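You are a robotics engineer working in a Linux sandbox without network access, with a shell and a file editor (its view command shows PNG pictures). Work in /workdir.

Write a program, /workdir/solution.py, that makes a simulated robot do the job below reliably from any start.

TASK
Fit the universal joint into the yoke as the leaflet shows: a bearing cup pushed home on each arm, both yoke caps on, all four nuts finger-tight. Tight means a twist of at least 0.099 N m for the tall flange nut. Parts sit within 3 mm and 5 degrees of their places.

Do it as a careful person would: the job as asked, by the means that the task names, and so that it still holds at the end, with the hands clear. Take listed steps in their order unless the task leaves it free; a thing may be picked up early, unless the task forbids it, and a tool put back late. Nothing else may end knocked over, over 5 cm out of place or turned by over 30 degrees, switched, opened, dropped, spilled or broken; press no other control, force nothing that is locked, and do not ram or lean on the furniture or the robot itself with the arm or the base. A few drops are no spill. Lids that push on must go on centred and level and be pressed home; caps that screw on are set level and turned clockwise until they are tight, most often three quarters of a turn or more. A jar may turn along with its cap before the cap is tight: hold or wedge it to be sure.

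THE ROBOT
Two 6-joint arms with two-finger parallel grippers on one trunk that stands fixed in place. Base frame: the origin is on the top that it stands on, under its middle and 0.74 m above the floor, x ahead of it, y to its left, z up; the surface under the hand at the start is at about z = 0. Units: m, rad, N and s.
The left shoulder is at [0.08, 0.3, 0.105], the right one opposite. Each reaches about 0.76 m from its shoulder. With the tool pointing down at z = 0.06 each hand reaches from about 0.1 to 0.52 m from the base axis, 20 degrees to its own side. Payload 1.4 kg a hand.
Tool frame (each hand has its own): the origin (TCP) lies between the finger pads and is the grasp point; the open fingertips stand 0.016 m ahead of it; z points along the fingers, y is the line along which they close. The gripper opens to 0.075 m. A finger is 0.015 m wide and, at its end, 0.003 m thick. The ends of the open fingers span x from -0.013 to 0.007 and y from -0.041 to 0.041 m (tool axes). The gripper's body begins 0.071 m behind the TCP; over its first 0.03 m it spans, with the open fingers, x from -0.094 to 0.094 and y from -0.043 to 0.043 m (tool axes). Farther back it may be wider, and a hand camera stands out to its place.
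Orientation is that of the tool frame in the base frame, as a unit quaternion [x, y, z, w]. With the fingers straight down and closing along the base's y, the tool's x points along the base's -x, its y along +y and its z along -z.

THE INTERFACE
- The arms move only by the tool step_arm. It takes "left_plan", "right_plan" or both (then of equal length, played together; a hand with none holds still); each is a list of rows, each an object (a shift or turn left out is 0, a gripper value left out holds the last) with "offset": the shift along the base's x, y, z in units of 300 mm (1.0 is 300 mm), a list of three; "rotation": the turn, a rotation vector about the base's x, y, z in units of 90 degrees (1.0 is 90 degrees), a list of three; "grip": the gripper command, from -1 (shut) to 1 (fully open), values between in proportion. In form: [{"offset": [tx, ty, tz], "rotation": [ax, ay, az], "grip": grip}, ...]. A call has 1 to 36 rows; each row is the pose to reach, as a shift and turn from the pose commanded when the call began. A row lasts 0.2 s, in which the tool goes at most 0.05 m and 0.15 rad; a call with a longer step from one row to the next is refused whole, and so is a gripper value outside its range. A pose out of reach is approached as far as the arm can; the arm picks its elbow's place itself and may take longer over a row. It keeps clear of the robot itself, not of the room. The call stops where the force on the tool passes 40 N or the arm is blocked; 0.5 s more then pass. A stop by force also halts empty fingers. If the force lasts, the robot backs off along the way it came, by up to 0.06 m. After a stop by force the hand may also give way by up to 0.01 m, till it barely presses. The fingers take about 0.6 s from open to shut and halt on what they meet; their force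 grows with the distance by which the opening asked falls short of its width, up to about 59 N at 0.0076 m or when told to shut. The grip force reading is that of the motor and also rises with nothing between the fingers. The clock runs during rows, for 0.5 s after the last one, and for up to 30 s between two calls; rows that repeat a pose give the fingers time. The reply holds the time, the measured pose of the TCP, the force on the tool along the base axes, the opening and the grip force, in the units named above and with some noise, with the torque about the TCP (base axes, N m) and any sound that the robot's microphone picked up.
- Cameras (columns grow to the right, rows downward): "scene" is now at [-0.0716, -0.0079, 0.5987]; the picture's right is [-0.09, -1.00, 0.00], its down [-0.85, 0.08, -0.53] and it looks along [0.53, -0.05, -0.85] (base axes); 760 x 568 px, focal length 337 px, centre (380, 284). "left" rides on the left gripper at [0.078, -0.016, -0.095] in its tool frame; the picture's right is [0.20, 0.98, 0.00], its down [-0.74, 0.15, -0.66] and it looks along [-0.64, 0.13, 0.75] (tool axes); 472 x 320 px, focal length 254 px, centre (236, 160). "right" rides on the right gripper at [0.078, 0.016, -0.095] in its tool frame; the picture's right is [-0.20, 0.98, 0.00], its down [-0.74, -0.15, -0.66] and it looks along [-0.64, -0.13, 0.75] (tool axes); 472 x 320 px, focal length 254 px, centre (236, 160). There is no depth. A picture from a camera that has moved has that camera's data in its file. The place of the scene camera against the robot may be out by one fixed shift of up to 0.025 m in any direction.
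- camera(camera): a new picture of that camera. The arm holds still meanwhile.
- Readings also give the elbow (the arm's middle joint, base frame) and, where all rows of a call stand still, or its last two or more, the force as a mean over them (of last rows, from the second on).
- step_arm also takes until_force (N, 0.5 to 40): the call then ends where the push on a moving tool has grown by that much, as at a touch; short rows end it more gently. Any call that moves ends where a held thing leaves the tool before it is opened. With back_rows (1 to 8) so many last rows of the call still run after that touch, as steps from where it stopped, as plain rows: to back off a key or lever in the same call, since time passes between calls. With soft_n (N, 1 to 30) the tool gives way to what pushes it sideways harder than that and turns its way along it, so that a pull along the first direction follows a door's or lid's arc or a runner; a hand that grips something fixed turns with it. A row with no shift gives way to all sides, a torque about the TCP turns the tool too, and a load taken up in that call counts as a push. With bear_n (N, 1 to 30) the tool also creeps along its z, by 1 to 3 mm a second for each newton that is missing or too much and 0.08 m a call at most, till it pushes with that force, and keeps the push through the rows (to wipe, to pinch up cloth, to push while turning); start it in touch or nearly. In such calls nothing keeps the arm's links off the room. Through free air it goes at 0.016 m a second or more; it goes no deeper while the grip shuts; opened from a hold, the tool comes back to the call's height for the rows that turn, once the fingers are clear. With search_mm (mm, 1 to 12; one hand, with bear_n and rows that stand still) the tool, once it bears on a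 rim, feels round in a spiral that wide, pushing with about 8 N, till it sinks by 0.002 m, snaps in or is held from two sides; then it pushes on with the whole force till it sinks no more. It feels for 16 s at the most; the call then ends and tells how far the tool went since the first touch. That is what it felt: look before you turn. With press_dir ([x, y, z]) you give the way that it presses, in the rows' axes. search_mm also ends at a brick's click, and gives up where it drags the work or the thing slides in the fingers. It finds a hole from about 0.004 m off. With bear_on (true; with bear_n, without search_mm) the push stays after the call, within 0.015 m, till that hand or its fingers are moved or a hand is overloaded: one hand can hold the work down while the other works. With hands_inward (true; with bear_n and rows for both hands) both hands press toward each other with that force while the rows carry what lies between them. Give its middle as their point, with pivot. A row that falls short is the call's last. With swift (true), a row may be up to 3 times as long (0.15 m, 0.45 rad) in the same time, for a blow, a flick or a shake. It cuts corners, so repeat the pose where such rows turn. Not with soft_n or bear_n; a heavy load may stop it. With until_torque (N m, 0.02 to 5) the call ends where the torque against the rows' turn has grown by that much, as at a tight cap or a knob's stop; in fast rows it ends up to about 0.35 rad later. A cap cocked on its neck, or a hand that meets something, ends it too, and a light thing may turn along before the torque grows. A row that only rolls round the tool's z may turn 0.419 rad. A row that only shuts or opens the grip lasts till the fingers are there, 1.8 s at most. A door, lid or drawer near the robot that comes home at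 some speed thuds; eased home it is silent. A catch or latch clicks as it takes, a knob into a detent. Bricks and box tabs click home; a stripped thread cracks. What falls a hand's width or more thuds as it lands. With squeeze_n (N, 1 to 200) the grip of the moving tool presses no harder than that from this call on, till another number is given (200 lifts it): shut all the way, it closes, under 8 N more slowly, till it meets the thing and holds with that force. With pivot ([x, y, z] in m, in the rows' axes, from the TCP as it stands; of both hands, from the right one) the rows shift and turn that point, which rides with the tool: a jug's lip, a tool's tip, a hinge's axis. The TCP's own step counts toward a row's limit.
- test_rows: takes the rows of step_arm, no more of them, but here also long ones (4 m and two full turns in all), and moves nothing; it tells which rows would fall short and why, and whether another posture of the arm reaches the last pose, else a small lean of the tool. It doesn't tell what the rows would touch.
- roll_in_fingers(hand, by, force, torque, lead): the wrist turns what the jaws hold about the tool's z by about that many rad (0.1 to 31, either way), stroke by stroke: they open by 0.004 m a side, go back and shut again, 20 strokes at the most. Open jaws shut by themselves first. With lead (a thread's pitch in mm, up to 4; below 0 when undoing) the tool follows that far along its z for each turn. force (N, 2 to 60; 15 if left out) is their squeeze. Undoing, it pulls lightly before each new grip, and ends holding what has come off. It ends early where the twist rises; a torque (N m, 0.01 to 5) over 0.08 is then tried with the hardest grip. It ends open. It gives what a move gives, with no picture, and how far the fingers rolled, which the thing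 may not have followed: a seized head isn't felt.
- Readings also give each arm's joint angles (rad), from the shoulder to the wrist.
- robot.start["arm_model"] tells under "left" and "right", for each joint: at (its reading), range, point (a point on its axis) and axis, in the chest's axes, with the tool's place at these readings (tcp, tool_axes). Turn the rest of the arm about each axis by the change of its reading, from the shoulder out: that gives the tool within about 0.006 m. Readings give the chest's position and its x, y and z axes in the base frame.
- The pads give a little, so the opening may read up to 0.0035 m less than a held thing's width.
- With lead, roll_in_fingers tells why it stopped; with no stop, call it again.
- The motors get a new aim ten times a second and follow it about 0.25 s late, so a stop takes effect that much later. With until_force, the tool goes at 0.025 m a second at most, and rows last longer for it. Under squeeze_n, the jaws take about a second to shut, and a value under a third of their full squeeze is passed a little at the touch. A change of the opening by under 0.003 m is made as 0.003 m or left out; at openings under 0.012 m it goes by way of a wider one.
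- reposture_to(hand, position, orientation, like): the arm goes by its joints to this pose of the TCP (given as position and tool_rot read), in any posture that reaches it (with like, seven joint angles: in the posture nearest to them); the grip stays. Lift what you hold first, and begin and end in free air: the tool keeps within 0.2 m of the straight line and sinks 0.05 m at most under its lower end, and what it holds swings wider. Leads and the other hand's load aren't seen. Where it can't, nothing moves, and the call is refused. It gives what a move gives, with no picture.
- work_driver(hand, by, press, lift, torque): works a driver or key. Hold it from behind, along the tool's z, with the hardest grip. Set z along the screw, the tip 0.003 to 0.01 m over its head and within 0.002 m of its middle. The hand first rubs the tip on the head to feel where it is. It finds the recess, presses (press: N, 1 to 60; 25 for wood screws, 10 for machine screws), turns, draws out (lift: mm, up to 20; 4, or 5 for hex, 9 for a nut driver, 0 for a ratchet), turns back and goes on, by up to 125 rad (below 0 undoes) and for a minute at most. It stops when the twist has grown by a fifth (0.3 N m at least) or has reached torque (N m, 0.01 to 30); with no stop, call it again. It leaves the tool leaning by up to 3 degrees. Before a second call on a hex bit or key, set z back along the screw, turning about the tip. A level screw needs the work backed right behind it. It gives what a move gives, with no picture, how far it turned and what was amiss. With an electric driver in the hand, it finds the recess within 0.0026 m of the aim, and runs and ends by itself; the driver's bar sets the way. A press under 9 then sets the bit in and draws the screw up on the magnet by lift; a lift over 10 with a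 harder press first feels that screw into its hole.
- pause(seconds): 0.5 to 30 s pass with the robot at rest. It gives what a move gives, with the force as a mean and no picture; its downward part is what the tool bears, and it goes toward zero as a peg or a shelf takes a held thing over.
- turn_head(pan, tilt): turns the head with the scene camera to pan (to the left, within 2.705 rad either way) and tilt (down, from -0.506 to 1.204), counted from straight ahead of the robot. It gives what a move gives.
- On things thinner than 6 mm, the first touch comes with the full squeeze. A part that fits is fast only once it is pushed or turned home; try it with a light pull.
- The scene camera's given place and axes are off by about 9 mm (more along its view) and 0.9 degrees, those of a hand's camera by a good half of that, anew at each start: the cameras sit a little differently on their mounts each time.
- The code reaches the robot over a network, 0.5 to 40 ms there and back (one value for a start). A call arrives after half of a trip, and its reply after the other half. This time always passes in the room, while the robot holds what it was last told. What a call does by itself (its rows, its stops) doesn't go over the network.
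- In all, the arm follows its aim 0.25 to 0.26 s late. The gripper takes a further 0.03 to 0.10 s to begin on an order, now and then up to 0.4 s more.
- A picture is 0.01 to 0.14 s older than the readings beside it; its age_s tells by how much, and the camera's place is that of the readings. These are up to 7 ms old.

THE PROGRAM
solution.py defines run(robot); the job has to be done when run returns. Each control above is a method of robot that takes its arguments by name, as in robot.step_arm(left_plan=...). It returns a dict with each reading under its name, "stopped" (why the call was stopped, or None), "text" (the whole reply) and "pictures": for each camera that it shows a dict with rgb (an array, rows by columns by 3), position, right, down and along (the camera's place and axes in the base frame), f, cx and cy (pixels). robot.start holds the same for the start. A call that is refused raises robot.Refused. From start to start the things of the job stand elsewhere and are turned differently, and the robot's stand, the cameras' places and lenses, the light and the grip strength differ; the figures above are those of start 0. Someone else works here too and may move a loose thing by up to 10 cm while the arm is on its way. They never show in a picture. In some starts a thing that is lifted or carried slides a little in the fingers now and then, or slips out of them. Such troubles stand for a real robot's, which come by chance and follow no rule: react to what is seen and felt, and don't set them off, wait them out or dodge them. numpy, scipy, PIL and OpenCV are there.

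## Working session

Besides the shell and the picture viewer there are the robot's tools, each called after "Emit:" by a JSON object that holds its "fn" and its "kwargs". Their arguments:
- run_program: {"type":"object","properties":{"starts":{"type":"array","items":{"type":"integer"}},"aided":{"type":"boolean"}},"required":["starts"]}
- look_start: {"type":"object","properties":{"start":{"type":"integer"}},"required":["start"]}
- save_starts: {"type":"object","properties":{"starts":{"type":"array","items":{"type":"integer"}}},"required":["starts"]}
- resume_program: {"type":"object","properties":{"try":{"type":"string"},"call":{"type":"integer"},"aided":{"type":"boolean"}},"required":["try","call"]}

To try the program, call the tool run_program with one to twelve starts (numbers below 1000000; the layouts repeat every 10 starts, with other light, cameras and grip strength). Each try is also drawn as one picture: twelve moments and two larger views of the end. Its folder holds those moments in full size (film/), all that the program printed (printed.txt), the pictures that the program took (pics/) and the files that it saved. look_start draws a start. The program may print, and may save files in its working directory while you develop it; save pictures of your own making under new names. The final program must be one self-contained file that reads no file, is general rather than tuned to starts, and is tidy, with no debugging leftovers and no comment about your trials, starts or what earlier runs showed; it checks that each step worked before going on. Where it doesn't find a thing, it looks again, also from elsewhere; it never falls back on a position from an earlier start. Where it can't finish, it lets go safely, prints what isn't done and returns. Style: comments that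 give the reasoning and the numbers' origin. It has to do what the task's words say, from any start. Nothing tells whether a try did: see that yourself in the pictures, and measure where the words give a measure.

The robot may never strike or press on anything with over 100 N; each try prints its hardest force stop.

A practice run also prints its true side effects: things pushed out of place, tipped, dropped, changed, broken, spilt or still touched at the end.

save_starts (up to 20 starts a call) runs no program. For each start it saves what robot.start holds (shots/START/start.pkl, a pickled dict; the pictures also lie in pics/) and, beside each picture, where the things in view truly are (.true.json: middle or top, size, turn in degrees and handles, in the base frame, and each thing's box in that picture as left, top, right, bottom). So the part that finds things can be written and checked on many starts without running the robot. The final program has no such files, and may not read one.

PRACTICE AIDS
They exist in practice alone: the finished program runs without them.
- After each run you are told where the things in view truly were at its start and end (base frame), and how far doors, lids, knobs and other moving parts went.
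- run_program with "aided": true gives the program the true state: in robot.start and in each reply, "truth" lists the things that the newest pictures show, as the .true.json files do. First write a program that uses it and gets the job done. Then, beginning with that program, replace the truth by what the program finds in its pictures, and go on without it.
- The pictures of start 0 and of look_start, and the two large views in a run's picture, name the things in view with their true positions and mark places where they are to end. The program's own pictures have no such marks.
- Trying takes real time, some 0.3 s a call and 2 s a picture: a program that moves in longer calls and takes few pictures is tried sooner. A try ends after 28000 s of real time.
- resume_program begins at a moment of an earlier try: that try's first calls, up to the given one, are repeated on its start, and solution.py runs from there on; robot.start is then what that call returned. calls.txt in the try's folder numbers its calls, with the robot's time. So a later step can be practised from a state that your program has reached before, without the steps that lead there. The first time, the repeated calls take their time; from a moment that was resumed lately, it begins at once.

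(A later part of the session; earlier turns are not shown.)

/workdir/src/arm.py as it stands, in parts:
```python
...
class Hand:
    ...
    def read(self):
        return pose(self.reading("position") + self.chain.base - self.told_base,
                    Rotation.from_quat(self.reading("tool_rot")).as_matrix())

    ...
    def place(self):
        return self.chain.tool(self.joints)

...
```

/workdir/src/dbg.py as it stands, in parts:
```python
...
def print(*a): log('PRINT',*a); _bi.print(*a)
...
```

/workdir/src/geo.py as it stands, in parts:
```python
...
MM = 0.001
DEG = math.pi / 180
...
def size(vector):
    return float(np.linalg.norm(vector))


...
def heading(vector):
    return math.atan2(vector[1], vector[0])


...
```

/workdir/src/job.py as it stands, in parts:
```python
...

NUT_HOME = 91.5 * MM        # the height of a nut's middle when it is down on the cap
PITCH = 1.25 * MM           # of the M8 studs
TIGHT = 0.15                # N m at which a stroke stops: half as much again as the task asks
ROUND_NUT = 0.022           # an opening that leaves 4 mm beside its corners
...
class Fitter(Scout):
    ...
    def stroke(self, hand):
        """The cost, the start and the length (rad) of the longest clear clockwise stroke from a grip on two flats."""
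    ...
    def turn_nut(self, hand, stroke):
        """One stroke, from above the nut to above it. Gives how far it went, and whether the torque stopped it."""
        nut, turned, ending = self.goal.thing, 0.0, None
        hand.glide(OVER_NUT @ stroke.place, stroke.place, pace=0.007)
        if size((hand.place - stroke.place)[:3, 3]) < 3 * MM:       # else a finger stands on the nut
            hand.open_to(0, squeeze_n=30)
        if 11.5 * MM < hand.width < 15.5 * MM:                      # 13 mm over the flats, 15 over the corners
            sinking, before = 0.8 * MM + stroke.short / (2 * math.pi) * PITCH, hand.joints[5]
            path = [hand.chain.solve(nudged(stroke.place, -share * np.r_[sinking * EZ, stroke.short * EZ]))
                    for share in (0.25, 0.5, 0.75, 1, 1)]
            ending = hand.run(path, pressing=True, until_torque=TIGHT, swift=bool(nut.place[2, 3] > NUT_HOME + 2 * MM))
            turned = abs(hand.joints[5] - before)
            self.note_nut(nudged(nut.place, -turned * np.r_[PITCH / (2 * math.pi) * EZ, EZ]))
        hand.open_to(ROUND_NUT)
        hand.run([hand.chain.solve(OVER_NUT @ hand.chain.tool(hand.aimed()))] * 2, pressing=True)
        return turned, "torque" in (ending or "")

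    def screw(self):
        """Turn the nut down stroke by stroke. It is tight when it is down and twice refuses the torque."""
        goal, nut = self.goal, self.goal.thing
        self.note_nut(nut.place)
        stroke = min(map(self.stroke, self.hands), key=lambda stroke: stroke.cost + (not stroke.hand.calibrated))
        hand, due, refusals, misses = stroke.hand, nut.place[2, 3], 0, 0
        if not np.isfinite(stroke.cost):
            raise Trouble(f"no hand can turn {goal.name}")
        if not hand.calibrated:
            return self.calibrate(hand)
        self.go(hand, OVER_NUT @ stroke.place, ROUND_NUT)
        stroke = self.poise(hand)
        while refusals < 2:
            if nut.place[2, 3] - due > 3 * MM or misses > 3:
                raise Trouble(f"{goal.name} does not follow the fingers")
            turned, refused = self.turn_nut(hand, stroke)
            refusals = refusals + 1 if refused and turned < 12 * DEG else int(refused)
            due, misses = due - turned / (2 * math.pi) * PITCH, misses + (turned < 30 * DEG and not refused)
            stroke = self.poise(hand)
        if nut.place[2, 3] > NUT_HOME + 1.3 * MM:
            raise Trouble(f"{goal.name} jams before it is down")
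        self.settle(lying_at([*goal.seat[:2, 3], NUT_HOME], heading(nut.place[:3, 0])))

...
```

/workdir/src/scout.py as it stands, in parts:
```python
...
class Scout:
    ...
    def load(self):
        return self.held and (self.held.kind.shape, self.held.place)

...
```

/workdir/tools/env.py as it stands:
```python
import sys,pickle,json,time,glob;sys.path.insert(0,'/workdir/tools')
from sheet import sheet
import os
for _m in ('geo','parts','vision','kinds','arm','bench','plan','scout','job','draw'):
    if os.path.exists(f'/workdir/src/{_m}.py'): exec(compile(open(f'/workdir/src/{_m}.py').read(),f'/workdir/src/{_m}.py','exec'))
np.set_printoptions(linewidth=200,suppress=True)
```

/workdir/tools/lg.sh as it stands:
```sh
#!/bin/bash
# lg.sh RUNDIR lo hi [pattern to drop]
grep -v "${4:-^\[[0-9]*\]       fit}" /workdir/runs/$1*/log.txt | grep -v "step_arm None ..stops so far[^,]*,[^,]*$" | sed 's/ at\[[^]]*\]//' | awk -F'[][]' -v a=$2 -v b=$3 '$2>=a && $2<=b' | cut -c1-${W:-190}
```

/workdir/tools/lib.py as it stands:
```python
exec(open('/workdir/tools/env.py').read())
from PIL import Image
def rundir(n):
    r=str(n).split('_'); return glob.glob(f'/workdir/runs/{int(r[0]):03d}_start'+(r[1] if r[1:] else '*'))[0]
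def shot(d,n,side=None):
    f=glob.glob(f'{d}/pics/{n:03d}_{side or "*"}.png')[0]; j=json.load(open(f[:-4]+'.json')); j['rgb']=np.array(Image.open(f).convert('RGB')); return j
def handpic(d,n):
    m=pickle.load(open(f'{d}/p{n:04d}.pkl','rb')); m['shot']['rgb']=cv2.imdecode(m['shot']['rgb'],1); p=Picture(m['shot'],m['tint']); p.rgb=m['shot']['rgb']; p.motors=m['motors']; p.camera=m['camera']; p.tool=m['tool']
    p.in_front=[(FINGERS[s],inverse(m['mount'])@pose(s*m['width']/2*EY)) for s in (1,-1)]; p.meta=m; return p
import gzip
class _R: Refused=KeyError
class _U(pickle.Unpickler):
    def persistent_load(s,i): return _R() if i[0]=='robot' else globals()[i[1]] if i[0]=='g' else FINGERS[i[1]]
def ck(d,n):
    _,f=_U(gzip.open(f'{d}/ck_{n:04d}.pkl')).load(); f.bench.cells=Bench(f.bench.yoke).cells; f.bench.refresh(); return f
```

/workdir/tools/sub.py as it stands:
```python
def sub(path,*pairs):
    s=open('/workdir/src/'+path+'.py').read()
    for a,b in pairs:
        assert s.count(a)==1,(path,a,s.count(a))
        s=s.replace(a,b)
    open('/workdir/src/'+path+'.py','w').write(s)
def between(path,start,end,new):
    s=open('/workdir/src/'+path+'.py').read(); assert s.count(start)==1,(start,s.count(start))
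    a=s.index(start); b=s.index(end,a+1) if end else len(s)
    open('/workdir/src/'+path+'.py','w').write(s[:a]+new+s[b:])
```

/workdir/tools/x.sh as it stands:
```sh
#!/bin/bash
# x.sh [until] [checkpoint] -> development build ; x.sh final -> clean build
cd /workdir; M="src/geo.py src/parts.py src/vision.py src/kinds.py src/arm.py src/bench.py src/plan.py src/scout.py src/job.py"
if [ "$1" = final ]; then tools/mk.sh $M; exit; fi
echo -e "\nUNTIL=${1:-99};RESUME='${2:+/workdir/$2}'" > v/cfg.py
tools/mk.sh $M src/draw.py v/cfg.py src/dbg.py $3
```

```bash
cd /workdir; W=200 tools/lg.sh 034_start14 473 600 xxx | grep -v "open_to" | head -150
```

```text
[473] > achieve the first nut t=848.1 real=562
[473] > finish t=848.1 real=562
[473] > check t=848.1 real=562
[473] > visit [292.3 -68.2 111.0] nut[292.9 -68.7 98.9 0.7 -0.0 -89.9] truth [-1 0 0] y60.0 t0 [0.0 0.0 1000.0] t=848.1 real=562
[475]    travel ->  (0.2s) right miss[-1.8 -1.4 -0.4 0.0 0.5 -0.4] q=[44 -12 109 53 2 4] w=74.6 g=0.2 F=[1.2, 2.1, 1.5] M=[-0.04, 0.01, 0.01]
[476]       fit YOKE 0.87 n171 [1.0 0.4 -1.7 0.1 0.1 0.1]
[476]       fit YOKE 0.87 n171 [1.0 0.4 -1.7 0.1 0.1 0.1]
[476]       fit NUT 0.91 n81 [-0.3 0.2 0.6 0.7 -0.8 -1.2]
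[476]       fit NUT 0.84 n81 [-0.2 -0.3 0.5 0.8 -1.1 -1.7]
[476]       fit NUT 0.99 n81 [-0.2 0.1 0.5 0.5 -0.3 -0.8]
[476]       through 0.29 score 0.41 along 0.62
[476]    measure -> [290.5 -69.8 101.0 0.6 0.1 -90.4] (0.2s) off seat[1.6 -1.8 2.0] truth [2 1 -2] y60.0 t0
[476] > screw t=851.0 real=565
[478]    travel ->  (0.2s) right miss[0.7 -0.3 0.6 0.2 -0.1 -0.4] q=[51 10 93 77 -0 -99] w=21.6 g=0.1 F=[1.5, -0.3, -0.1] M=[-0.03, 0.06, -0.01]
[480]       fit YOKE 0.81 n250 [-0.1 -1.0 -2.3 -0.5 -0.6 -0.1]
[480]       fit YOKE 0.81 n250 [-0.4 -0.8 -2.1 -0.0 0.3 -0.1]
[480]       fit NUT 0.97 n80 [0.4 -0.4 -0.5 0.2 0.0 0.4]
[481]    glide ->  (0.0s) miss[0.2 0.0 -0.4 -0.0 -0.2 -0.1] w=21.6 g=0.0 F=[0.9, 2.0, 0.6] M=[-0.08, 0.01, -0.01]
[483]    turn None by 209 w=12.2 g=32.1 F=[2.8, 1.5, 5.1] M=[-0.15, -0.03, 0.05]
[487]       fit YOKE 0.81 n236 [0.2 -1.4 -1.7 -0.3 -0.2 -0.1]
[487]       fit YOKE 0.81 n236 [0.2 -1.4 -1.7 -0.3 -0.2 -0.1]
[487]       fit NUT 0.96 n80 [0.3 -0.4 -0.8 0.4 0.3 -11.7]
[488]    glide ->  (0.0s) miss[-0.2 -1.2 0.2 -0.0 0.5 0.7] w=22.1 g=0.1 F=[0.1, 1.3, 1.8] M=[-0.03, 0.01, 0.04]
[490]    turn None by 166 w=12.2 g=31.0 F=[2.8, 2.1, 2.9] M=[-0.05, -0.04, 0.08]
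[494]       fit YOKE 0.86 n214 [-0.2 -1.1 -1.9 -0.3 -0.1 0.1]
[494]       fit YOKE 0.87 n214 [-0.2 -1.1 -1.9 -0.3 -0.1 0.1]
[494]       fit NUT 0.92 n80 [0.2 -0.4 -0.3 0.2 0.1 -10.6]
[495]    glide ->  (0.0s) miss[0.1 -0.3 -0.1 -0.2 0.2 0.7] w=22.1 g=0.0 F=[1.3, 2.2, 0.9] M=[-0.04, 0.03, 0.04]
[497]    turn None by 165 w=12.2 g=27.9 F=[4.8, 2.2, 5.8] M=[-0.1, -0.04, 0.07]
[501]       fit YOKE 0.87 n230 [-0.2 -1.1 -2.0 -0.2 -0.3 -0.0]
[501]       fit YOKE 0.87 n230 [-0.3 -1.1 -2.0 -0.2 -0.3 -0.1]
[501]       fit NUT 0.96 n80 [0.4 -0.3 -0.1 0.2 0.3 -11.1]
[502]    glide ->  (0.0s) miss[-1.6 -0.4 -0.7 -0.2 0.3 0.6] w=22.1 g=0.1 F=[1.7, 3.1, 1.9] M=[0.0, 0.02, 0.02]
[504]    turn None by 165 w=12.2 g=31.6 F=[3.6, 1.4, 6.6] M=[-0.08, -0.09, 0.03]
[508]       fit YOKE 0.91 n250 [-0.2 -0.7 -1.9 -0.1 -0.3 0.0]
[508]       fit YOKE 0.91 n250 [-0.2 -0.7 -1.9 -0.1 -0.3 0.0]
[508]       fit NUT 0.96 n81 [0.3 -0.3 -0.0 0.3 0.3 -11.4]
[509]    glide ->  (0.0s) miss[0.8 0.9 0.2 -0.0 0.1 0.6] w=22.1 g=0.1 F=[0.8, 1.1, 2.8] M=[-0.02, 0.0, 0.0]
[511]    turn None by 165 w=12.2 g=28.5 F=[4.2, 0.5, 5.4] M=[-0.08, 0.03, 0.07]
[515]       fit YOKE 0.88 n258 [0.6 -1.2 -1.6 -0.1 -0.3 -0.2]
[515]       fit YOKE 0.88 n259 [0.6 -1.2 -1.6 -0.0 -0.3 -0.2]
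[515]       fit NUT 0.97 n80 [0.3 -0.3 -0.1 0.2 0.2 -11.5]
[516]    glide ->  (0.0s) miss[0.1 -0.2 0.9 -0.1 0.1 0.7] w=22.1 g=0.0 F=[-0.1, 0.5, 1.6] M=[-0.02, 0.01, 0.03]
[518]    turn None by 180 w=12.2 g=27.3 F=[2.1, 0.4, 5.2] M=[-0.06, -0.04, 0.02]
[522]       fit YOKE 0.89 n214 [-0.1 -0.7 -1.8 -0.2 -0.1 0.0]
[522]       fit YOKE 0.88 n215 [-0.1 -0.8 -1.8 -0.2 -0.1 0.0]
[522]       fit NUT 0.93 n80 [0.2 -0.3 -0.1 0.3 0.2 -10.2]
[523]    glide ->  (0.0s) miss[-0.9 0.2 0.8 -0.4 0.2 0.4] w=22.1 g=0.1 F=[-2.8, -3.2, -1.5] M=[0.01, 0.02, 0.04]
[525]    turn None by 165 w=12.2 g=27.7 F=[2.5, 1.2, 8.2] M=[-0.12, -0.01, 0.02]
[529]       fit YOKE 0.76 n249 [0.6 -1.9 -1.9 -0.3 -0.1 -0.2]
[529]       fit YOKE 0.76 n249 [0.6 -1.8 -1.9 -0.3 -0.1 -0.2]
[529]       fit NUT 0.97 n80 [0.3 -0.3 0.1 0.3 0.3 -11.8]
[530]    glide ->  (0.0s) miss[-2.6 0.4 1.6 -0.4 -0.0 0.4] w=22.1 g=0.2 F=[-1.7, -0.9, 0.4] M=[-0.02, 0.06, 0.02]
[534]       fit YOKE 0.84 n222 [1.1 -2.0 -1.7 -0.3 -0.1 -0.4]
[534]       fit YOKE 0.83 n226 [1.1 -2.0 -1.7 -0.3 -0.1 -0.4]
[534]       fit NUT 0.93 n80 [0.2 -0.2 -0.3 0.4 0.1 -2.2]
[535]    glide ->  (0.0s) miss[-0.5 0.1 2.2 -0.1 -0.0 0.6] w=22.1 g=0.0 F=[0.2, 0.4, 1.6] M=[-0.03, 0.02, 0.03]
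[537]    turn None by 165 w=12.2 g=25.7 F=[2.3, 0.6, 4.4] M=[-0.02, -0.11, 0.1]
[541]       fit YOKE 0.88 n223 [-0.1 -1.3 -1.7 -0.2 -0.3 0.1]
[541]       fit YOKE 0.89 n224 [-0.1 -1.3 -1.7 -0.2 -0.3 0.1]
[541]       fit NUT 0.95 n80 [0.3 -0.4 0.1 0.2 0.3 -11.7]
[542]    glide ->  (0.0s) miss[-0.8 -0.7 -0.4 -0.2 0.1 0.6] w=22.1 g=0.0 F=[2.1, 1.8, 1.1] M=[-0.04, 0.03, 0.05]
[544]    turn None by 166 w=12.2 g=27.7 F=[3.5, 0.5, 4.9] M=[-0.05, -0.01, 0.02]
[548]       fit YOKE 0.88 n240 [-0.2 -1.2 -1.9 -0.2 -0.4 0.1]
[548]       fit YOKE 0.89 n240 [-0.2 -1.2 -1.9 -0.3 -0.4 0.1]
[548]       fit NUT 0.95 n80 [0.3 -0.3 -0.1 0.2 0.2 -11.1]
[549]    glide ->  (0.0s) miss[0.1 -0.6 1.7 -0.2 0.3 0.6] w=22.1 g=0.0 F=[-0.4, 0.7, 1.5] M=[-0.03, 0.01, 0.02]
[551]    turn None by 165 w=12.2 g=28.0 F=[1.5, 0.0, 3.3] M=[-0.03, -0.01, 0.03]
[555]       fit YOKE 0.89 n257 [0.4 -1.4 -1.3 -0.1 -0.3 -0.1]
[555]       fit YOKE 0.88 n258 [0.4 -1.4 -1.3 -0.1 -0.3 -0.1]
[555]       fit NUT 0.96 n80 [0.3 -0.4 0.1 0.0 0.2 -11.4]
[556]    glide ->  (0.0s) miss[-0.0 -0.3 1.2 0.0 -0.0 0.7] w=22.1 g=0.1 F=[-0.3, 0.3, 1.1] M=[-0.02, 0.02, 0.03]
[558]    turn None by 179 w=12.2 g=28.9 F=[1.9, 1.3, 6.9] M=[-0.1, 0.0, 0.06]
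[562]       fit YOKE 0.93 n208 [0.3 -1.2 -2.0 -0.2 -0.2 0.0]
[562]       fit YOKE 0.93 n208 [0.2 -1.2 -2.0 -0.2 -0.2 0.0]
[562]       fit NUT 0.96 n80 [0.2 -0.4 0.0 0.0 0.1 -11.8]
[563]    glide ->  (0.0s) miss[0.0 -2.2 2.0 -0.3 0.3 0.8] w=22.1 g=0.1 F=[-0.1, 0.4, 1.7] M=[-0.08, 0.05, -0.01]
[565]     step_arm stopped in row 22 (right hand): the torque grew by the amount asked; the commanded pose is now the measured one ['stopped in row 22 (right hand): the torque grew by the amount asked
[565]    turn stopped in row 22 (right hand): the torque grew by the amount asked; the commanded pose is now the measured one by 144 w=12.2 g=28.3 F=[-3.4, -2.5, 0.8] M=[0.06, -0.05, 0.0]
[569]       fit YOKE 0.88 n220 [0.1 -1.0 -1.8 -0.2 -0.6 0.0]
[569]       fit YOKE 0.89 n219 [0.1 -1.0 -1.8 -0.3 -0.6 0.0]
[569]       fit NUT 0.94 n80 [0.2 -0.2 -0.4 0.0 0.4 -9.3]
[570]    glide ->  (0.0s) miss[1.2 0.9 2.4 0.1 -0.1 0.5] w=22.1 g=0.0 F=[0.4, 0.3, 2.0] M=[-0.04, 0.0, 0.01]
[572]     step_arm stopped in row 3 (right hand): the torque grew by the amount asked; the commanded pose is now the measured one ['stopped in row 3 (right hand): the torque grew by the amount asked; 
[572]    turn stopped in row 3 (right hand): the torque grew by the amount asked; the commanded pose is now the measured one by 6 w=12.2 g=27.8 F=[3.3, 3.5, 3.0] M=[-0.02, 0.11, -0.07]
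[576]       fit YOKE 0.86 n264 [0.3 -1.1 -1.3 -0.2 -0.5 -0.0]
[576]       fit YOKE 0.87 n264 [0.3 -1.1 -1.3 -0.2 -0.6 -0.0]
[576]       fit NUT 0.88 n80 [0.2 -0.2 0.1 0.2 0.1 1.0]
[576] > achieve the second nut t=1007.6 real=687
[576] > pick t=1007.6 real=688
[576] > visit [268.7 -235.8 8.0] t=1007.6 real=688
[578]    travel ->  (0.2s) right miss[-0.5 1.0 -0.4 0.1 0.1 0.1] q=[41 -7 130 60 15 -78] w=74.9 g=0.0 F=[-1.1, 1.0, 0.2] M=[0.02, 0.04, 0.04]
[579]       fit YOKE 0.46 n20 [-0.1 -2.0 -2.3 0.1 0.0 0.0]
[579]       fit YOKE 0.50 n20 [-0.1 -2.0 -2.3 0.1 0.0 0.0]
[579] > take_in  [268.7 -235.8 8.0] t=1012.3 real=692
[579]    identify  [280.6 -238.3 8.0] ->  (4.2s) 
[579] < take_in 
[579] > visit [68.5 -59.2 8.0] t=1012.3 real=696
[580]    travel ->  (0.2s) right miss[-0.0 -2.2 -0.5 -0.6 -0.0 0.3] q=[55 -4 130 54 -24 38] w=74.9 g=0.1 F=[-0.5, -1.4, 1.1] M=[-0.04, -0.04, 0.06]
[581]       fit YOKE 0.72 n63 [-2.1 -0.6 -0.7 0.3 -0.0 -0.3]
[581]       fit YOKE 0.72 n63 [-2.0 -0.5 -0.8 0.3 -0.0 -0.3]
[581] > take_in  [68.5 -59.2 8.0] t=1021.6 real=701
[581]    identify  [75.2 -56.8 8.0] -> nut[74.2 -57.7 6.5 0.0 0.0 22.7] truth [-0 1 1] y172.0 t0 (3.7s) 
[581] < take_in 
[581]    find nut [269.1 -35.4 0.0] -> nut[74.2 -57.7 6.5 0.0 0.0 22.7] truth [-0 1 1] y172.0 t0 (9.8s) 
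[581]    pick nut[74.2 -57.7 6.5 0.0 0.0 22.7] truth [-0 1 1] y172.0 t0 -> Choice(0.7 left w=0.013000000000000001 short=None grasp[0.5 0.9 14.5 145.6 84.0 -25.7]) (0.2s) 
[581] > park t=1021.6 real=705
[582]    travel ->  (0.6s) right miss[1.7 1.1 0.7 0.5 -0.6 -0.4] q=[-10 25 73 82 -0 -0] w=74.9 g=0.0 F=[-4.7, 0.3, -1.8] M=[0.02, -0.02, -0.03]
[584]    travel ->  (0.4s) left miss[0.9 1.5 1.5 0.2 0.1 0.3] q=[-87 13 106 42 3 9] w=27.0 g=0.1 F=[0.0, 2.1, 0.0] M=[-0.02, 0.0, 0.04]
[585]       fit YOKE 0.92 n18 [-1.5 -1.8 0.6 -0.1 -0.0 0.0]
[585]       fit YOKE 1.00 n18 [-2.1 -3.6 1.2 -0.1 -0.0 0.1]
[585] > confirm  nut[74.2 -57.7 6.5 0.0 0.0 22.7] truth [-0 1 1] y172.0 t0 t=1035.8 real=714
[585]    identify  [74.2 -57.7 6.5] -> nut[72.4 -61.3 6.5 0.0 0.0 22.8] truth [2 5 1] y172.0 t0 (3.6s) 
[585]       fit NUT 0.98 n80 [-1.8 -3.6 1.6 -0.2 0.2 -0.5]
[585]       fit NUT 0.98 n80 [-1.8 -3.6 1.6 -0.2 0.2 -0.5]
[585]       fit NUT 0.98 n79 [-1.9 -3.6 1.6 -0.2 0.2 2.1]
[585]       locate merit 1.46
[585]    relocate -> [72.3 -61.3 8.1 -0.2 0.3 20.8] (0.1s) truth [2 5 -1] y172.0 t0
[586]    glide ->  (0.0s) miss[-0.2 -1.6 1.1 -0.0 -0.2 0.2] w=27.0 g=0.0 F=[-0.2, 0.6, 1.6] M=[0.06, -0.03, 0.08]
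[587]       fit YOKE 0.00 n0 [0.0 0.0 0.0 0.0 0.0 0.0]
[587]       fit NUT 0.98 n79 [-0.1 -0.1 0.2 -0.2 0.2 -2.9]
[587]       fit NUT 0.98 n79 [-0.1 -0.1 0.2 -0.2 0.2 0.2]
[587]       fit NUT 0.98 n79 [-0.1 -0.1 0.2 -0.2 0.2 -2.9]
[587]       locate merit 1.43
[587]    relocate -> [72.2 -61.4 8.2 -0.4 0.5 21.0] (0.3s) truth [2 5 -1] y172.0 t0
[588]    glide ->  (0.0s) miss[-0.1 -0.3 -0.5 0.2 -0.4 -0.0] w=27.0 g=0.0 F=[-1.6, -0.2, 2.2] M=[0.09, -0.04, 0.07]
[589]       fit YOKE 0.00 n0 [0.0 0.0 0.0 0.0 0.0 0.0]
[589]       fit NUT 0.97 n79 [0.3 -0.1 0.1 -0.1 0.2 1.0]
[589]       fit NUT 0.97 n79 [0.3 -0.1 0.1 -0.1 0.2 1.0]
[589]       fit NUT 0.99 n79 [0.3 -0.1 0.1 -0.1 0.1 -2.0]
[589]       locate merit 1.43
[589]    relocate -> [72.6 -61.4 8.3 -0.5 0.7 23.0] (0.2s) truth [2 5 -1] y172.0 t0
[591]    glide ->  (0.0s) miss[-0.5 -0.8 -1.3 0.1 0.0 -0.3] w=14.0 g=28.6 F=[0.4, -2.0, 0.4] M=[-0.04, 0.01, -0.06]
[591] > put t=1046.6 real=725
[592]       fit YOKE 0.00 n0 [0.0 0.0 0.0 0.0 0.0 0.0]
[592]       fit NUT 0.75 n63 [0.4 1.0 0.1 -0.4 0.0 0.1]
[592]    watch ->  (0.1s) UNTIED held[0.7 0.2 -3.3 -0.0 -0.6 -0.0] off seat[57.6 -174.4 -56.8] truth [1 6 -2] y-175.0 t1
[592]    put -> Choice(0.3 left w=None short=0.0  place[0.0 0.0 0.0 0.0 0.0 180.0]) (0.0s) 
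[592] > insert Choice(0.3 left w=None short=0.0  place[0.0 0.0 0.0 0.0 0.0 180.0]) t=1046.6 real=726
[593]    travel ->  (0.5s) left miss[-1.4 0.5 1.1 -0.3 0.1 -0.1] q=[-60 12 91 60 -9 -29] w=13.8 g=28.5 F=[-1.0, 0.3, -0.2] M=[-0.03, 0.04, -0.07]
[593] > line_up Choice(0.3 left w=None short=0.0  place[0.0 0.0 0.0 0.0 0.0 180.0]) [0.0 0.0 0.7] [4.8 0.2 10.7 -146.0 -84.2 25.0] t=1050.5 real=730
[594]       fit YOKE 0.78 n368 [2.2 0.8 -1.4 -0.0 0.6 0.2]
[594]       fit YOKE 0.80 n375 [1.9 0.9 -1.3 -0.1 0.5 0.2]
[594]       fit NUT 0.78 n64 [-1.1 0.8 0.8 0.0 0.1 0.1]
[594]    watch ->  (0.4s) held[1.7 0.2 -4.5 -0.0 -0.5 -0.1] off seat[-0.1 -4.8 19.0] truth [-0 0 -0] y-106.0 t0
[595]    glide ->  (0.0s) miss[0.2 1.6 0.6 0.4 -0.0 0.4] w=13.8 g=28.2 F=[-1.0, -0.1, 0.8] M=[-0.02, -0.01, -0.02]
[596]       fit YOKE 0.86 n352 [2.2 0.6 -1.7 0.1 0.9 0.2]
[596]       fit YOKE 0.83 n357 [1.9 0.8 -1.6 -0.1 0.5 0.3]
[596]       fit NUT 0.77 n65 [-0.7 0.5 0.6 0.1 0.0 0.1]
[596]    watch ->  (0.4s) held[2.3 0.1 -5.4 -0.1 -0.4 -0.1] off seat[-2.6 -1.1 14.0] truth [1 -0 -1] y-105.0 t1
```

```bash
cd /workdir && W=200 tools/lg.sh 034_start14 700 900 xxx | grep -v "open_to" | head -170
```

```text
[700]    turn None by 167 w=12.2 g=27.3 F=[-0.6, -4.1, 5.6] M=[0.12, -0.01, 0.07]
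[704]       fit YOKE 0.84 n323 [-0.1 0.5 -1.2 -0.2 0.6 0.1]
[704]       fit YOKE 0.85 n321 [-0.1 0.4 -1.3 -0.2 0.7 0.1]
[704]       fit NUT 0.91 n78 [-0.4 -0.0 0.1 0.0 0.0 -11.7]
[705]    glide ->  (0.0s) miss[-1.2 -0.5 -0.5 0.1 0.4 0.7] w=22.1 g=0.1 F=[2.7, -1.8, 1.1] M=[0.04, 0.03, 0.02]
[707]    turn None by 167 w=12.2 g=28.1 F=[2.0, -4.4, 4.7] M=[-0.02, 0.12, 0.06]
[711]       fit YOKE 0.85 n322 [0.1 0.7 -1.4 -0.2 0.5 0.1]
[711]       fit YOKE 0.80 n309 [0.3 0.7 -1.5 -0.1 0.4 0.1]
[711]       fit NUT 0.91 n78 [-0.3 -0.2 0.0 0.1 0.2 -11.8]
[712]    glide ->  (0.0s) miss[0.0 0.3 0.9 0.3 0.0 0.6] w=22.1 g=0.1 F=[0.7, -0.7, 1.4] M=[0.05, -0.01, 0.03]
[714]    turn None by 166 w=12.2 g=29.0 F=[-0.6, -3.4, 4.4] M=[-0.04, 0.01, 0.16]
[718]       fit YOKE 0.81 n325 [-0.8 0.4 -1.4 -0.2 0.6 -0.0]
[718]       fit YOKE 0.79 n319 [-0.1 0.3 -1.8 -0.0 -0.0 -0.1]
[718]       fit NUT 0.90 n78 [-0.3 -0.1 -0.2 0.3 0.1 -12.0]
[719]    glide ->  (0.0s) miss[-1.5 1.5 -0.7 -0.0 0.1 0.8] w=22.1 g=0.0 F=[0.1, 1.3, 0.3] M=[0.01, 0.02, 0.04]
[721]     step_arm stopped in row 3 (left hand): the torque grew by the amount asked; the commanded pose is now the measured one ['stopped in row 3 (left hand): the torque grew by the amount asked; th
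[721]    turn stopped in row 3 (left hand): the torque grew by the amount asked; the commanded pose is now the measured one by 5 w=12.2 g=31.5 F=[3.4, -2.8, 4.0] M=[0.08, 0.05, -0.17]
[725]       fit YOKE 0.79 n331 [-0.1 0.9 -1.0 -0.5 0.4 0.1]
[725]       fit YOKE 0.78 n321 [0.8 0.8 -1.7 -0.2 -0.5 0.2]
[725]       fit NUT 0.91 n78 [-0.2 -0.2 0.4 0.0 0.1 -2.0]
[726]    glide ->  (0.0s) miss[-0.3 0.7 -0.2 0.3 0.3 -0.1] w=22.1 g=0.1 F=[1.7, -2.5, 1.2] M=[0.01, 0.03, 0.05]
[728]     step_arm stopped in row 2 (left hand): the torque grew by the amount asked; the commanded pose is now the measured one ['stopped in row 2 (left hand): the torque grew by the amount asked; th
[728]    turn stopped in row 2 (left hand): the torque grew by the amount asked; the commanded pose is now the measured one by 2 w=12.2 g=28.3 F=[2.6, -4.0, 3.5] M=[0.11, -0.01, -0.03]
[732]       fit YOKE 0.88 n344 [0.4 0.4 -0.9 -0.5 0.5 0.1]
[732]       fit YOKE 0.80 n333 [1.1 0.2 -1.5 -0.5 -0.6 0.1]
[732]       fit NUT 0.91 n80 [-0.4 0.0 -0.0 0.1 0.1 -0.7]
[732] PRINT Working on the second nut: the second nut jams before it is down.
[732] > finish t=1249.7 real=901
[732] > check t=1249.7 real=901
[732] > visit [245.9 -2.5 111.0] nut[245.9 -2.5 92.8 -0.0 -0.0 -117.5] truth [0 0 -1] y-147.0 t0 [0.0 0.0 1000.0] t=1249.7 real=901
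[735]    travel ->  (0.4s) left miss[0.4 -0.6 -0.4 -0.2 0.2 0.2] q=[-62 -11 111 47 -14 -52] w=74.9 g=0.1 F=[1.9, -2.7, 1.5] M=[-0.02, 0.07, 0.04]
[736]       fit YOKE 0.88 n298 [1.0 -0.4 -1.6 0.1 -0.1 0.2]
[736]       fit YOKE 0.87 n297 [1.3 -0.4 -1.6 0.3 0.5 0.1]
[736]       fit NUT 0.92 n79 [-0.5 -0.4 0.7 0.0 -1.1 10.2]
[736]       fit NUT 0.87 n79 [-0.2 0.1 0.5 -0.1 -1.0 11.1]
[736]       fit NUT 0.90 n79 [-0.2 0.1 0.5 -0.3 -1.1 -6.1]
[736]       through 0.62 score 0.29 along 0.63
[736]    measure -> [246.0 -2.1 92.2 0.7 -1.0 -59.5] (0.3s) off seat[-0.4 0.1 -6.8] truth [0 -0 -0] y-147.0 t0
[736] > screw t=1254.8 real=906
[736] > park t=1254.8 real=906
[737]    travel ->  (0.1s) left miss[0.5 1.4 -1.1 0.1 -0.7 -0.1] q=[-0 24 78 80 -2 2] w=74.9 g=0.1 F=[-5.6, -0.1, -0.9] M=[0.06, 0.01, 0.03]
[739]    travel ->  (0.5s) right miss[-1.0 0.4 -0.9 -0.1 0.1 -0.2] q=[63 22 80 79 -0 -58] w=22.1 g=0.1 F=[-2.5, -4.0, -1.4] M=[0.07, 0.03, 0.0]
[741]       fit YOKE 0.90 n102 [0.4 -1.7 -2.0 0.5 0.2 -0.2]
[741]       fit YOKE 0.90 n101 [0.4 -1.7 -2.0 0.5 0.2 -0.2]
[741]       fit NUT 0.92 n79 [0.0 0.3 0.7 0.3 0.1 1.7]
[742]    glide ->  (0.0s) miss[-0.7 -1.4 -0.5 -0.2 -0.0 0.1] w=22.1 g=0.1 F=[2.0, 4.2, 0.9] M=[-0.06, -0.01, -0.04]
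[744]     step_arm stopped in row 3 (right hand): the torque grew by the amount asked; the commanded pose is now the measured one ['stopped in row 3 (right hand): the torque grew by the amount asked; 
[744]    turn stopped in row 3 (right hand): the torque grew by the amount asked; the commanded pose is now the measured one by 2 w=12.2 g=31.7 F=[1.8, 3.8, 3.4] M=[-0.06, -0.01, 0.05]
[748]       fit YOKE 0.91 n102 [-0.0 -1.2 -1.8 0.4 0.2 -0.1]
[748]       fit YOKE 0.90 n102 [-0.0 -1.2 -1.9 0.4 0.2 -0.1]
[748]       fit NUT 0.92 n80 [0.1 0.2 0.2 0.2 0.1 1.2]
[749]    glide ->  (0.0s) miss[-0.6 -1.4 0.2 -0.5 -0.0 -0.4] w=22.1 g=0.1 F=[0.4, 1.3, 2.2] M=[-0.01, 0.04, -0.04]
[751]     step_arm stopped in row 3 (right hand): the torque grew by the amount asked; the commanded pose is now the measured one ['stopped in row 3 (right hand): the torque grew by the amount asked; 
[751]    turn stopped in row 3 (right hand): the torque grew by the amount asked; the commanded pose is now the measured one by 2 w=12.2 g=29.4 F=[1.7, 4.5, 4.0] M=[0.0, -0.04, 0.04]
[755]       fit YOKE 0.91 n109 [-0.1 -0.9 -1.8 0.4 0.1 -0.0]
[755]       fit YOKE 0.91 n109 [-0.1 -0.9 -1.8 0.4 0.1 -0.0]
[755]       fit NUT 0.92 n79 [0.1 0.2 0.1 0.2 0.1 1.8]
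[755] PRINT Working on the second nut: the second nut jams before it is down.
[755] > finish t=1283.1 real=926
[755] > check t=1283.1 real=926
[755] > visit [245.9 -2.5 111.0] nut[245.9 -2.5 93.2 0.0 0.0 -59.0] truth [0 0 -1] y-149.0 t0 [0.0 0.0 1000.0] t=1283.1 real=926
[757]    travel ->  (0.2s) right miss[-1.0 -0.3 -0.2 -0.5 -0.1 0.4] q=[62 -5 103 57 -1 -56] w=74.9 g=0.1 F=[2.0, 1.9, 2.1] M=[-0.04, 0.04, 0.08]
[758]       fit YOKE 0.88 n95 [1.0 -0.3 -1.3 0.3 0.2 -0.0]
[758]       fit YOKE 0.88 n95 [1.0 -0.3 -1.3 0.3 0.2 -0.0]
[758]       fit NUT 0.95 n78 [-0.0 0.0 -0.2 1.1 0.1 10.0]
[758]       fit NUT 0.96 n78 [0.6 0.0 0.1 1.2 0.1 -8.6]
[758]       fit NUT 0.96 n78 [0.1 0.4 0.1 1.4 0.1 10.0]
[758]       through 0.59 score 0.37 along 0.74
[758]    measure -> [245.9 -2.8 93.1 0.7 1.3 -118.3] (0.3s) off seat[0.3 -0.1 -5.9] truth [0 0 -1] y-149.0 t0
[758] > screw t=1286.7 real=929
[758] > park t=1286.7 real=929
[759]    travel ->  (0.1s) right miss[0.7 -0.4 0.4 0.2 -0.7 -0.1] q=[-9 24 73 81 0 0] w=74.9 g=0.0 F=[-0.7, -0.2, 0.9] M=[0.03, -0.03, 0.02]
[761]    travel ->  (0.6s) left miss[-0.3 1.7 -1.1 0.5 -0.0 -0.4] q=[-53 25 75 80 -0 -55] w=22.1 g=0.1 F=[3.1, -4.0, 1.1] M=[0.05, -0.03, -0.03]
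[763]       fit YOKE 0.85 n350 [-1.1 -0.5 -0.5 -0.5 0.4 -0.1]
[763]       fit YOKE 0.85 n351 [-1.1 -0.5 -0.5 -0.5 0.4 -0.1]
[763]       fit NUT 0.89 n79 [-0.5 -0.0 -0.1 0.1 0.0 -1.4]
[764]    glide ->  (0.0s) miss[0.0 -0.5 1.7 0.0 0.2 0.8] w=22.1 g=0.0 F=[-0.4, 0.1, 0.1] M=[0.06, 0.0, 0.01]
[766]     step_arm stopped in row 3 (left hand): the torque grew by the amount asked; the commanded pose is now the measured one ['stopped in row 3 (left hand): the torque grew by the amount asked; th
[766]    turn stopped in row 3 (left hand): the torque grew by the amount asked; the commanded pose is now the measured one by 2 w=12.5 g=26.9 F=[2.6, -3.2, 2.3] M=[0.1, -0.05, 0.06]
[770]       fit YOKE 0.89 n365 [0.2 0.2 -0.8 -0.5 0.4 0.0]
[770]       fit YOKE 0.81 n365 [0.8 0.1 -1.1 -0.4 -0.7 0.1]
[770]       fit NUT 0.89 n80 [-0.5 0.1 -0.1 0.2 0.0 1.4]
[771]    glide ->  (0.0s) miss[-0.4 -0.8 0.6 0.1 0.2 -0.4] w=22.4 g=0.0 F=[2.8, -4.7, 1.7] M=[0.06, -0.03, 0.0]
[773]     step_arm stopped in row 3 (left hand): the torque grew by the amount asked; the commanded pose is now the measured one ['stopped in row 3 (left hand): the torque grew by the amount asked; th
[773]    turn stopped in row 3 (left hand): the torque grew by the amount asked; the commanded pose is now the measured one by 1 w=12.5 g=29.0 F=[2.8, -4.4, 4.0] M=[0.1, -0.02, 0.08]
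[777]       fit YOKE 0.88 n372 [-0.5 -0.0 -1.1 -0.5 0.5 -0.1]
[777]       fit YOKE 0.77 n360 [0.2 -0.2 -1.5 -0.3 -0.6 -0.1]
[777]       fit NUT 0.92 n80 [-0.5 0.0 -0.0 0.2 -0.0 2.7]
[777] PRINT Working on the second nut: the second nut jams before it is down.
[777] > finish t=1315.0 real=951
[777] > check t=1315.0 real=951
[777] > visit [245.9 -2.5 111.0] nut[245.9 -2.5 92.9 -0.0 -0.0 -119.0] truth [0 0 -1] y-149.0 t0 [0.0 0.0 1000.0] t=1315.0 real=951
[779]    travel ->  (0.2s) left miss[-0.0 0.4 -0.6 0.4 0.5 0.7] q=[-67 3 94 62 -21 -43] w=74.9 g=0.0 F=[1.9, -3.9, 1.9] M=[-0.02, 0.06, 0.04]
[780]       fit YOKE 0.86 n326 [2.2 0.1 -1.1 0.2 0.5 0.2]
[780]       fit YOKE 0.86 n325 [1.9 0.2 -1.1 -0.0 -0.1 0.3]
[780]       fit NUT 0.94 n79 [-0.3 -0.2 0.4 -0.2 -1.0 7.9]
[780]       fit NUT 0.91 n78 [-0.5 -0.2 0.3 -0.3 -0.8 -5.9]
[780]       fit NUT 0.90 n79 [-0.4 -0.2 1.1 -0.1 -1.1 6.7]
[780]       through 0.57 score 0.29 along 0.65
[780]    measure -> [244.7 -1.8 93.4 0.4 -1.0 -61.8] (0.3s) off seat[-0.7 -1.2 -5.6] truth [1 -1 -1] y-149.0 t0
[780] > screw t=1318.9 real=955
[780] > park t=1318.9 real=955
[781]    travel ->  (0.1s) left miss[2.1 0.5 2.5 -0.1 -0.8 -0.4] q=[-1 25 76 81 -2 2] w=74.9 g=0.1 F=[-1.4, 0.4, -0.1] M=[0.05, -0.03, 0.02]
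[783]    travel ->  (0.4s) right miss[-0.9 -1.1 0.9 0.2 -0.1 -0.4] q=[57 27 72 81 -0 -1] w=22.1 g=0.0 F=[1.6, 0.9, 1.0] M=[0.0, 0.04, -0.02]
[785]       fit YOKE 0.81 n285 [-0.3 -0.8 -0.9 0.4 0.5 0.1]
[785]       fit YOKE 0.79 n284 [-0.1 -0.7 -1.3 0.5 0.6 0.0]
[785]       fit NUT 0.94 n78 [-0.4 -0.2 -1.0 0.3 -0.2 2.0]
[786]    glide ->  (0.0s) miss[0.3 -0.4 -1.3 -0.6 0.1 0.2] w=22.1 g=0.0 F=[1.2, 3.6, 1.3] M=[-0.04, 0.02, -0.07]
[788]     step_arm stopped in row 3 (right hand): the torque grew by the amount asked; the commanded pose is now the measured one ['stopped in row 3 (right hand): the torque grew by the amount asked; 
[788]    turn stopped in row 3 (right hand): the torque grew by the amount asked; the commanded pose is now the measured one by 2 w=12.5 g=27.2 F=[-4.2, -6.2, 0.5] M=[0.0, -0.1, 0.01]
[792]       fit YOKE 0.81 n315 [-0.1 -1.1 -0.8 0.5 0.4 -0.1]
[792]       fit YOKE 0.58 n330 [-1.6 -0.6 1.4 0.4 -0.2 -0.5]
[792]       fit NUT 0.98 n78 [-0.2 -0.0 -0.3 0.3 -0.2 2.3]
[793]    glide ->  (0.0s) miss[0.6 0.2 1.3 -0.1 0.1 -0.4] w=22.6 g=0.0 F=[1.4, 1.7, 0.6] M=[-0.04, -0.01, -0.02]
[795]     step_arm stopped in row 2 (right hand): the torque grew by the amount asked; the commanded pose is now the measured one ['stopped in row 2 (right hand): the torque grew by the amount asked; 
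[795]    turn stopped in row 2 (right hand): the torque grew by the amount asked; the commanded pose is now the measured one by 1 w=12.5 g=28.9 F=[-3.3, -4.5, -0.4] M=[-0.04, -0.09, 0.01]
[799]       fit YOKE 0.83 n296 [-0.3 -0.8 -1.1 0.4 0.4 0.1]
[799]       fit YOKE 0.73 n289 [-0.2 -0.8 -2.2 0.6 0.6 0.1]
[799]       fit NUT 0.91 n79 [-0.3 -0.1 -0.1 0.2 0.0 0.7]
[799] PRINT Stopped: enough.
[799] > park t=1347.3 real=977
[801]    travel ->  (0.5s) right miss[0.4 -2.4 -0.5 0.0 -0.1 0.2] q=[-10 25 73 82 1 -0] w=74.9 g=0.2 F=[-2.2, -0.2, -0.4] M=[-0.01, -0.04, 0.02]
[801] PRINT Not done: the third nut, the fourth nut.
[801] end t 1353.7 real 981 cpu 51
```

```bash
cd /workdir && cat > tools/t31.py <<'EOF'
exec(open('/workdir/tools/lib.py').read())
d=rundir(sys.argv[1]); lo,hi=int(sys.argv[2]),int(sys.argv[3])
for f in sorted(glob.glob(d+'/p*.pkl')):
    n=int(f[-8:-4])
    if lo<=n<=hi:
        m=pickle.load(open(f,'rb')); tr=[t for t in m['truth'] if t['name'].endswith('nut')]
        if not tr: continue
        t=min(tr,key=lambda t:size(np.array(t['centre'])-m['tool'][:3,3]))
        print(n,t['centre'],t['yaw'],t['tilt'],'tool yaw',round(heading(m['tool'][:3,1])/DEG,1),{k:v for k,v in t.items() if k not in('name','centre','yaw','tilt','box','size')})
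EOF
python3 tools/t31.py 34_14 476 576;python3 tools/t31.py 34_14 690 800; grep -v "^ *$" runs/034_start14/calls.txt | sed -n 478,490p
```

```text
476 [0.298, -0.078, 0.099] 60.0 0 tool yaw 129.6 {'foot_top_z': [0.093, 0.106]}
480 [0.298, -0.078, 0.099] 60.0 0 tool yaw -120.1 {'foot_top_z': [0.093, 0.106]}
487 [0.298, -0.078, 0.098] -164.0 0 tool yaw -149.8 {'foot_top_z': [0.092, 0.105]}
494 [0.298, -0.078, 0.098] 19.0 0 tool yaw -147.2 {'foot_top_z': [0.091, 0.104]}
501 [0.298, -0.078, 0.097] -157.0 0 tool yaw -143.3 {'foot_top_z': [0.091, 0.104]}
508 [0.298, -0.078, 0.096] 27.0 0 tool yaw -139.4 {'foot_top_z': [0.09, 0.103]}
515 [0.298, -0.078, 0.096] -150.0 0 tool yaw -136.1 {'foot_top_z': [0.089, 0.102]}
522 [0.298, -0.078, 0.095] 19.0 0 tool yaw -147.1 {'foot_top_z': [0.089, 0.102]}
529 [0.298, -0.078, 0.095] -156.0 0 tool yaw -142.4 {'foot_top_z': [0.088, 0.101]}
534 [0.298, -0.078, 0.095] -156.0 0 tool yaw -154.2 {'foot_top_z': [0.088, 0.101]}
541 [0.298, -0.078, 0.094] 24.0 0 tool yaw -142.2 {'foot_top_z': [0.087, 0.1]}
548 [0.298, -0.078, 0.093] -152.0 0 tool yaw -139.3 {'foot_top_z': [0.087, 0.1]}
555 [0.298, -0.078, 0.093] 31.0 0 tool yaw -135.5 {'foot_top_z': [0.086, 0.099]}
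562 [0.298, -0.078, 0.092] -160.0 0 tool yaw -146.5 {'foot_top_z': [0.086, 0.099]}
569 [0.298, -0.078, 0.092] 46.0 0 tool yaw -122.0 {'foot_top_z': [0.085, 0.098]}
576 [0.298, -0.078, 0.092] 43.0 0 tool yaw -136.6 {'foot_top_z': [0.085, 0.098]}
690 [0.252, -0.012, 0.094] -147.0 0 tool yaw 105.4 {'foot_top_z': [0.087, 0.1]}
697 [0.252, -0.012, 0.093] 37.0 0 tool yaw 108.5 {'foot_top_z': [0.087, 0.1]}
704 [0.252, -0.012, 0.093] -142.0 0 tool yaw 109.9 {'foot_top_z': [0.086, 0.099]}
711 [0.252, -0.012, 0.092] 40.0 0 tool yaw 111.5 {'foot_top_z': [0.086, 0.099]}
718 [0.252, -0.012, 0.092] -138.0 0 tool yaw 113.7 {'foot_top_z': [0.085, 0.098]}
725 [0.252, -0.012, 0.092] -145.0 0 tool yaw 97.4 {'foot_top_z': [0.085, 0.098]}
732 [0.252, -0.012, 0.092] -147.0 0 tool yaw 92.9 {'foot_top_z': [0.085, 0.098]}
736 [0.252, -0.012, 0.092] -147.0 0 tool yaw 80.0 {'foot_top_z': [0.085, 0.098]}
741 [0.252, -0.012, 0.092] -147.0 0 tool yaw -149.6 {'foot_top_z': [0.085, 0.098]}
748 [0.252, -0.012, 0.092] -149.0 0 tool yaw -150.0 {'foot_top_z': [0.085, 0.098]}
755 [0.252, -0.012, 0.092] -149.0 0 tool yaw -151.1 {'foot_top_z': [0.085, 0.098]}
758 [0.252, -0.012, 0.092] -149.0 0 tool yaw -154.8 {'foot_top_z': [0.085, 0.098]}
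763 [0.252, -0.012, 0.092] -149.0 0 tool yaw 91.6 {'foot_top_z': [0.085, 0.098]}
770 [0.252, -0.012, 0.092] -149.0 0 tool yaw 88.0 {'foot_top_z': [0.085, 0.098]}
777 [0.252, -0.012, 0.092] -149.0 0 tool yaw 87.8 {'foot_top_z': [0.085, 0.098]}
780 [0.252, -0.012, 0.092] -149.0 0 tool yaw 70.7 {'foot_top_z': [0.085, 0.098]}
785 [0.252, -0.012, 0.092] -149.0 0 tool yaw 148.1 {'foot_top_z': [0.085, 0.098]}
792 [0.252, -0.012, 0.092] -149.0 0 tool yaw 147.5 {'foot_top_z': [0.085, 0.098]}
799 [0.252, -0.012, 0.092] -150.0 0 tool yaw 148.4 {'foot_top_z': [0.085, 0.098]}
478 858.1 s step_arm
479 859.3 s step_arm
480 859.3 s camera
481 861.4 s step_arm
482 862.5 s step_arm
483 865.6 s step_arm
484 867.0 s step_arm
485 867.9 s step_arm
486 870.4 s step_arm
487 870.5 s camera
488 872.5 s step_arm
489 873.7 s step_arm
490 876.4 s step_arm
```

```bash
cd /workdir && cat > v/e.py <<'EOF'
exec(open('/workdir/tools/sub.py').read())
sub('job',
("""NUT_HOME = 91.5 * MM        # the height of a nut's middle when it is down on the cap
""","""NUT_HOME = 91.5 * MM        # the height of a nut's middle when it is down on the cap
NEARLY_HOME = NUT_HOME + 3 * MM     # pictures give that height to 1.5 mm; a crossed thread would jam 6 mm up
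"""),
("swift=bool(nut.place[2, 3] > NUT_HOME + 2 * MM)","swift=bool(nut.place[2, 3] > NEARLY_HOME)"),
("nut.place[2, 3] > NUT_HOME + 1.3 * MM","nut.place[2, 3] > NEARLY_HOME"),
("size((hand.place - stroke.place)[:3, 3]) < 3 * MM:  ","size((hand.place - stroke.place)[:3, 3]) < 3.5 * MM:"))
EOF
python3 v/e.py; tools/x.sh
```

```text
(no output)
```

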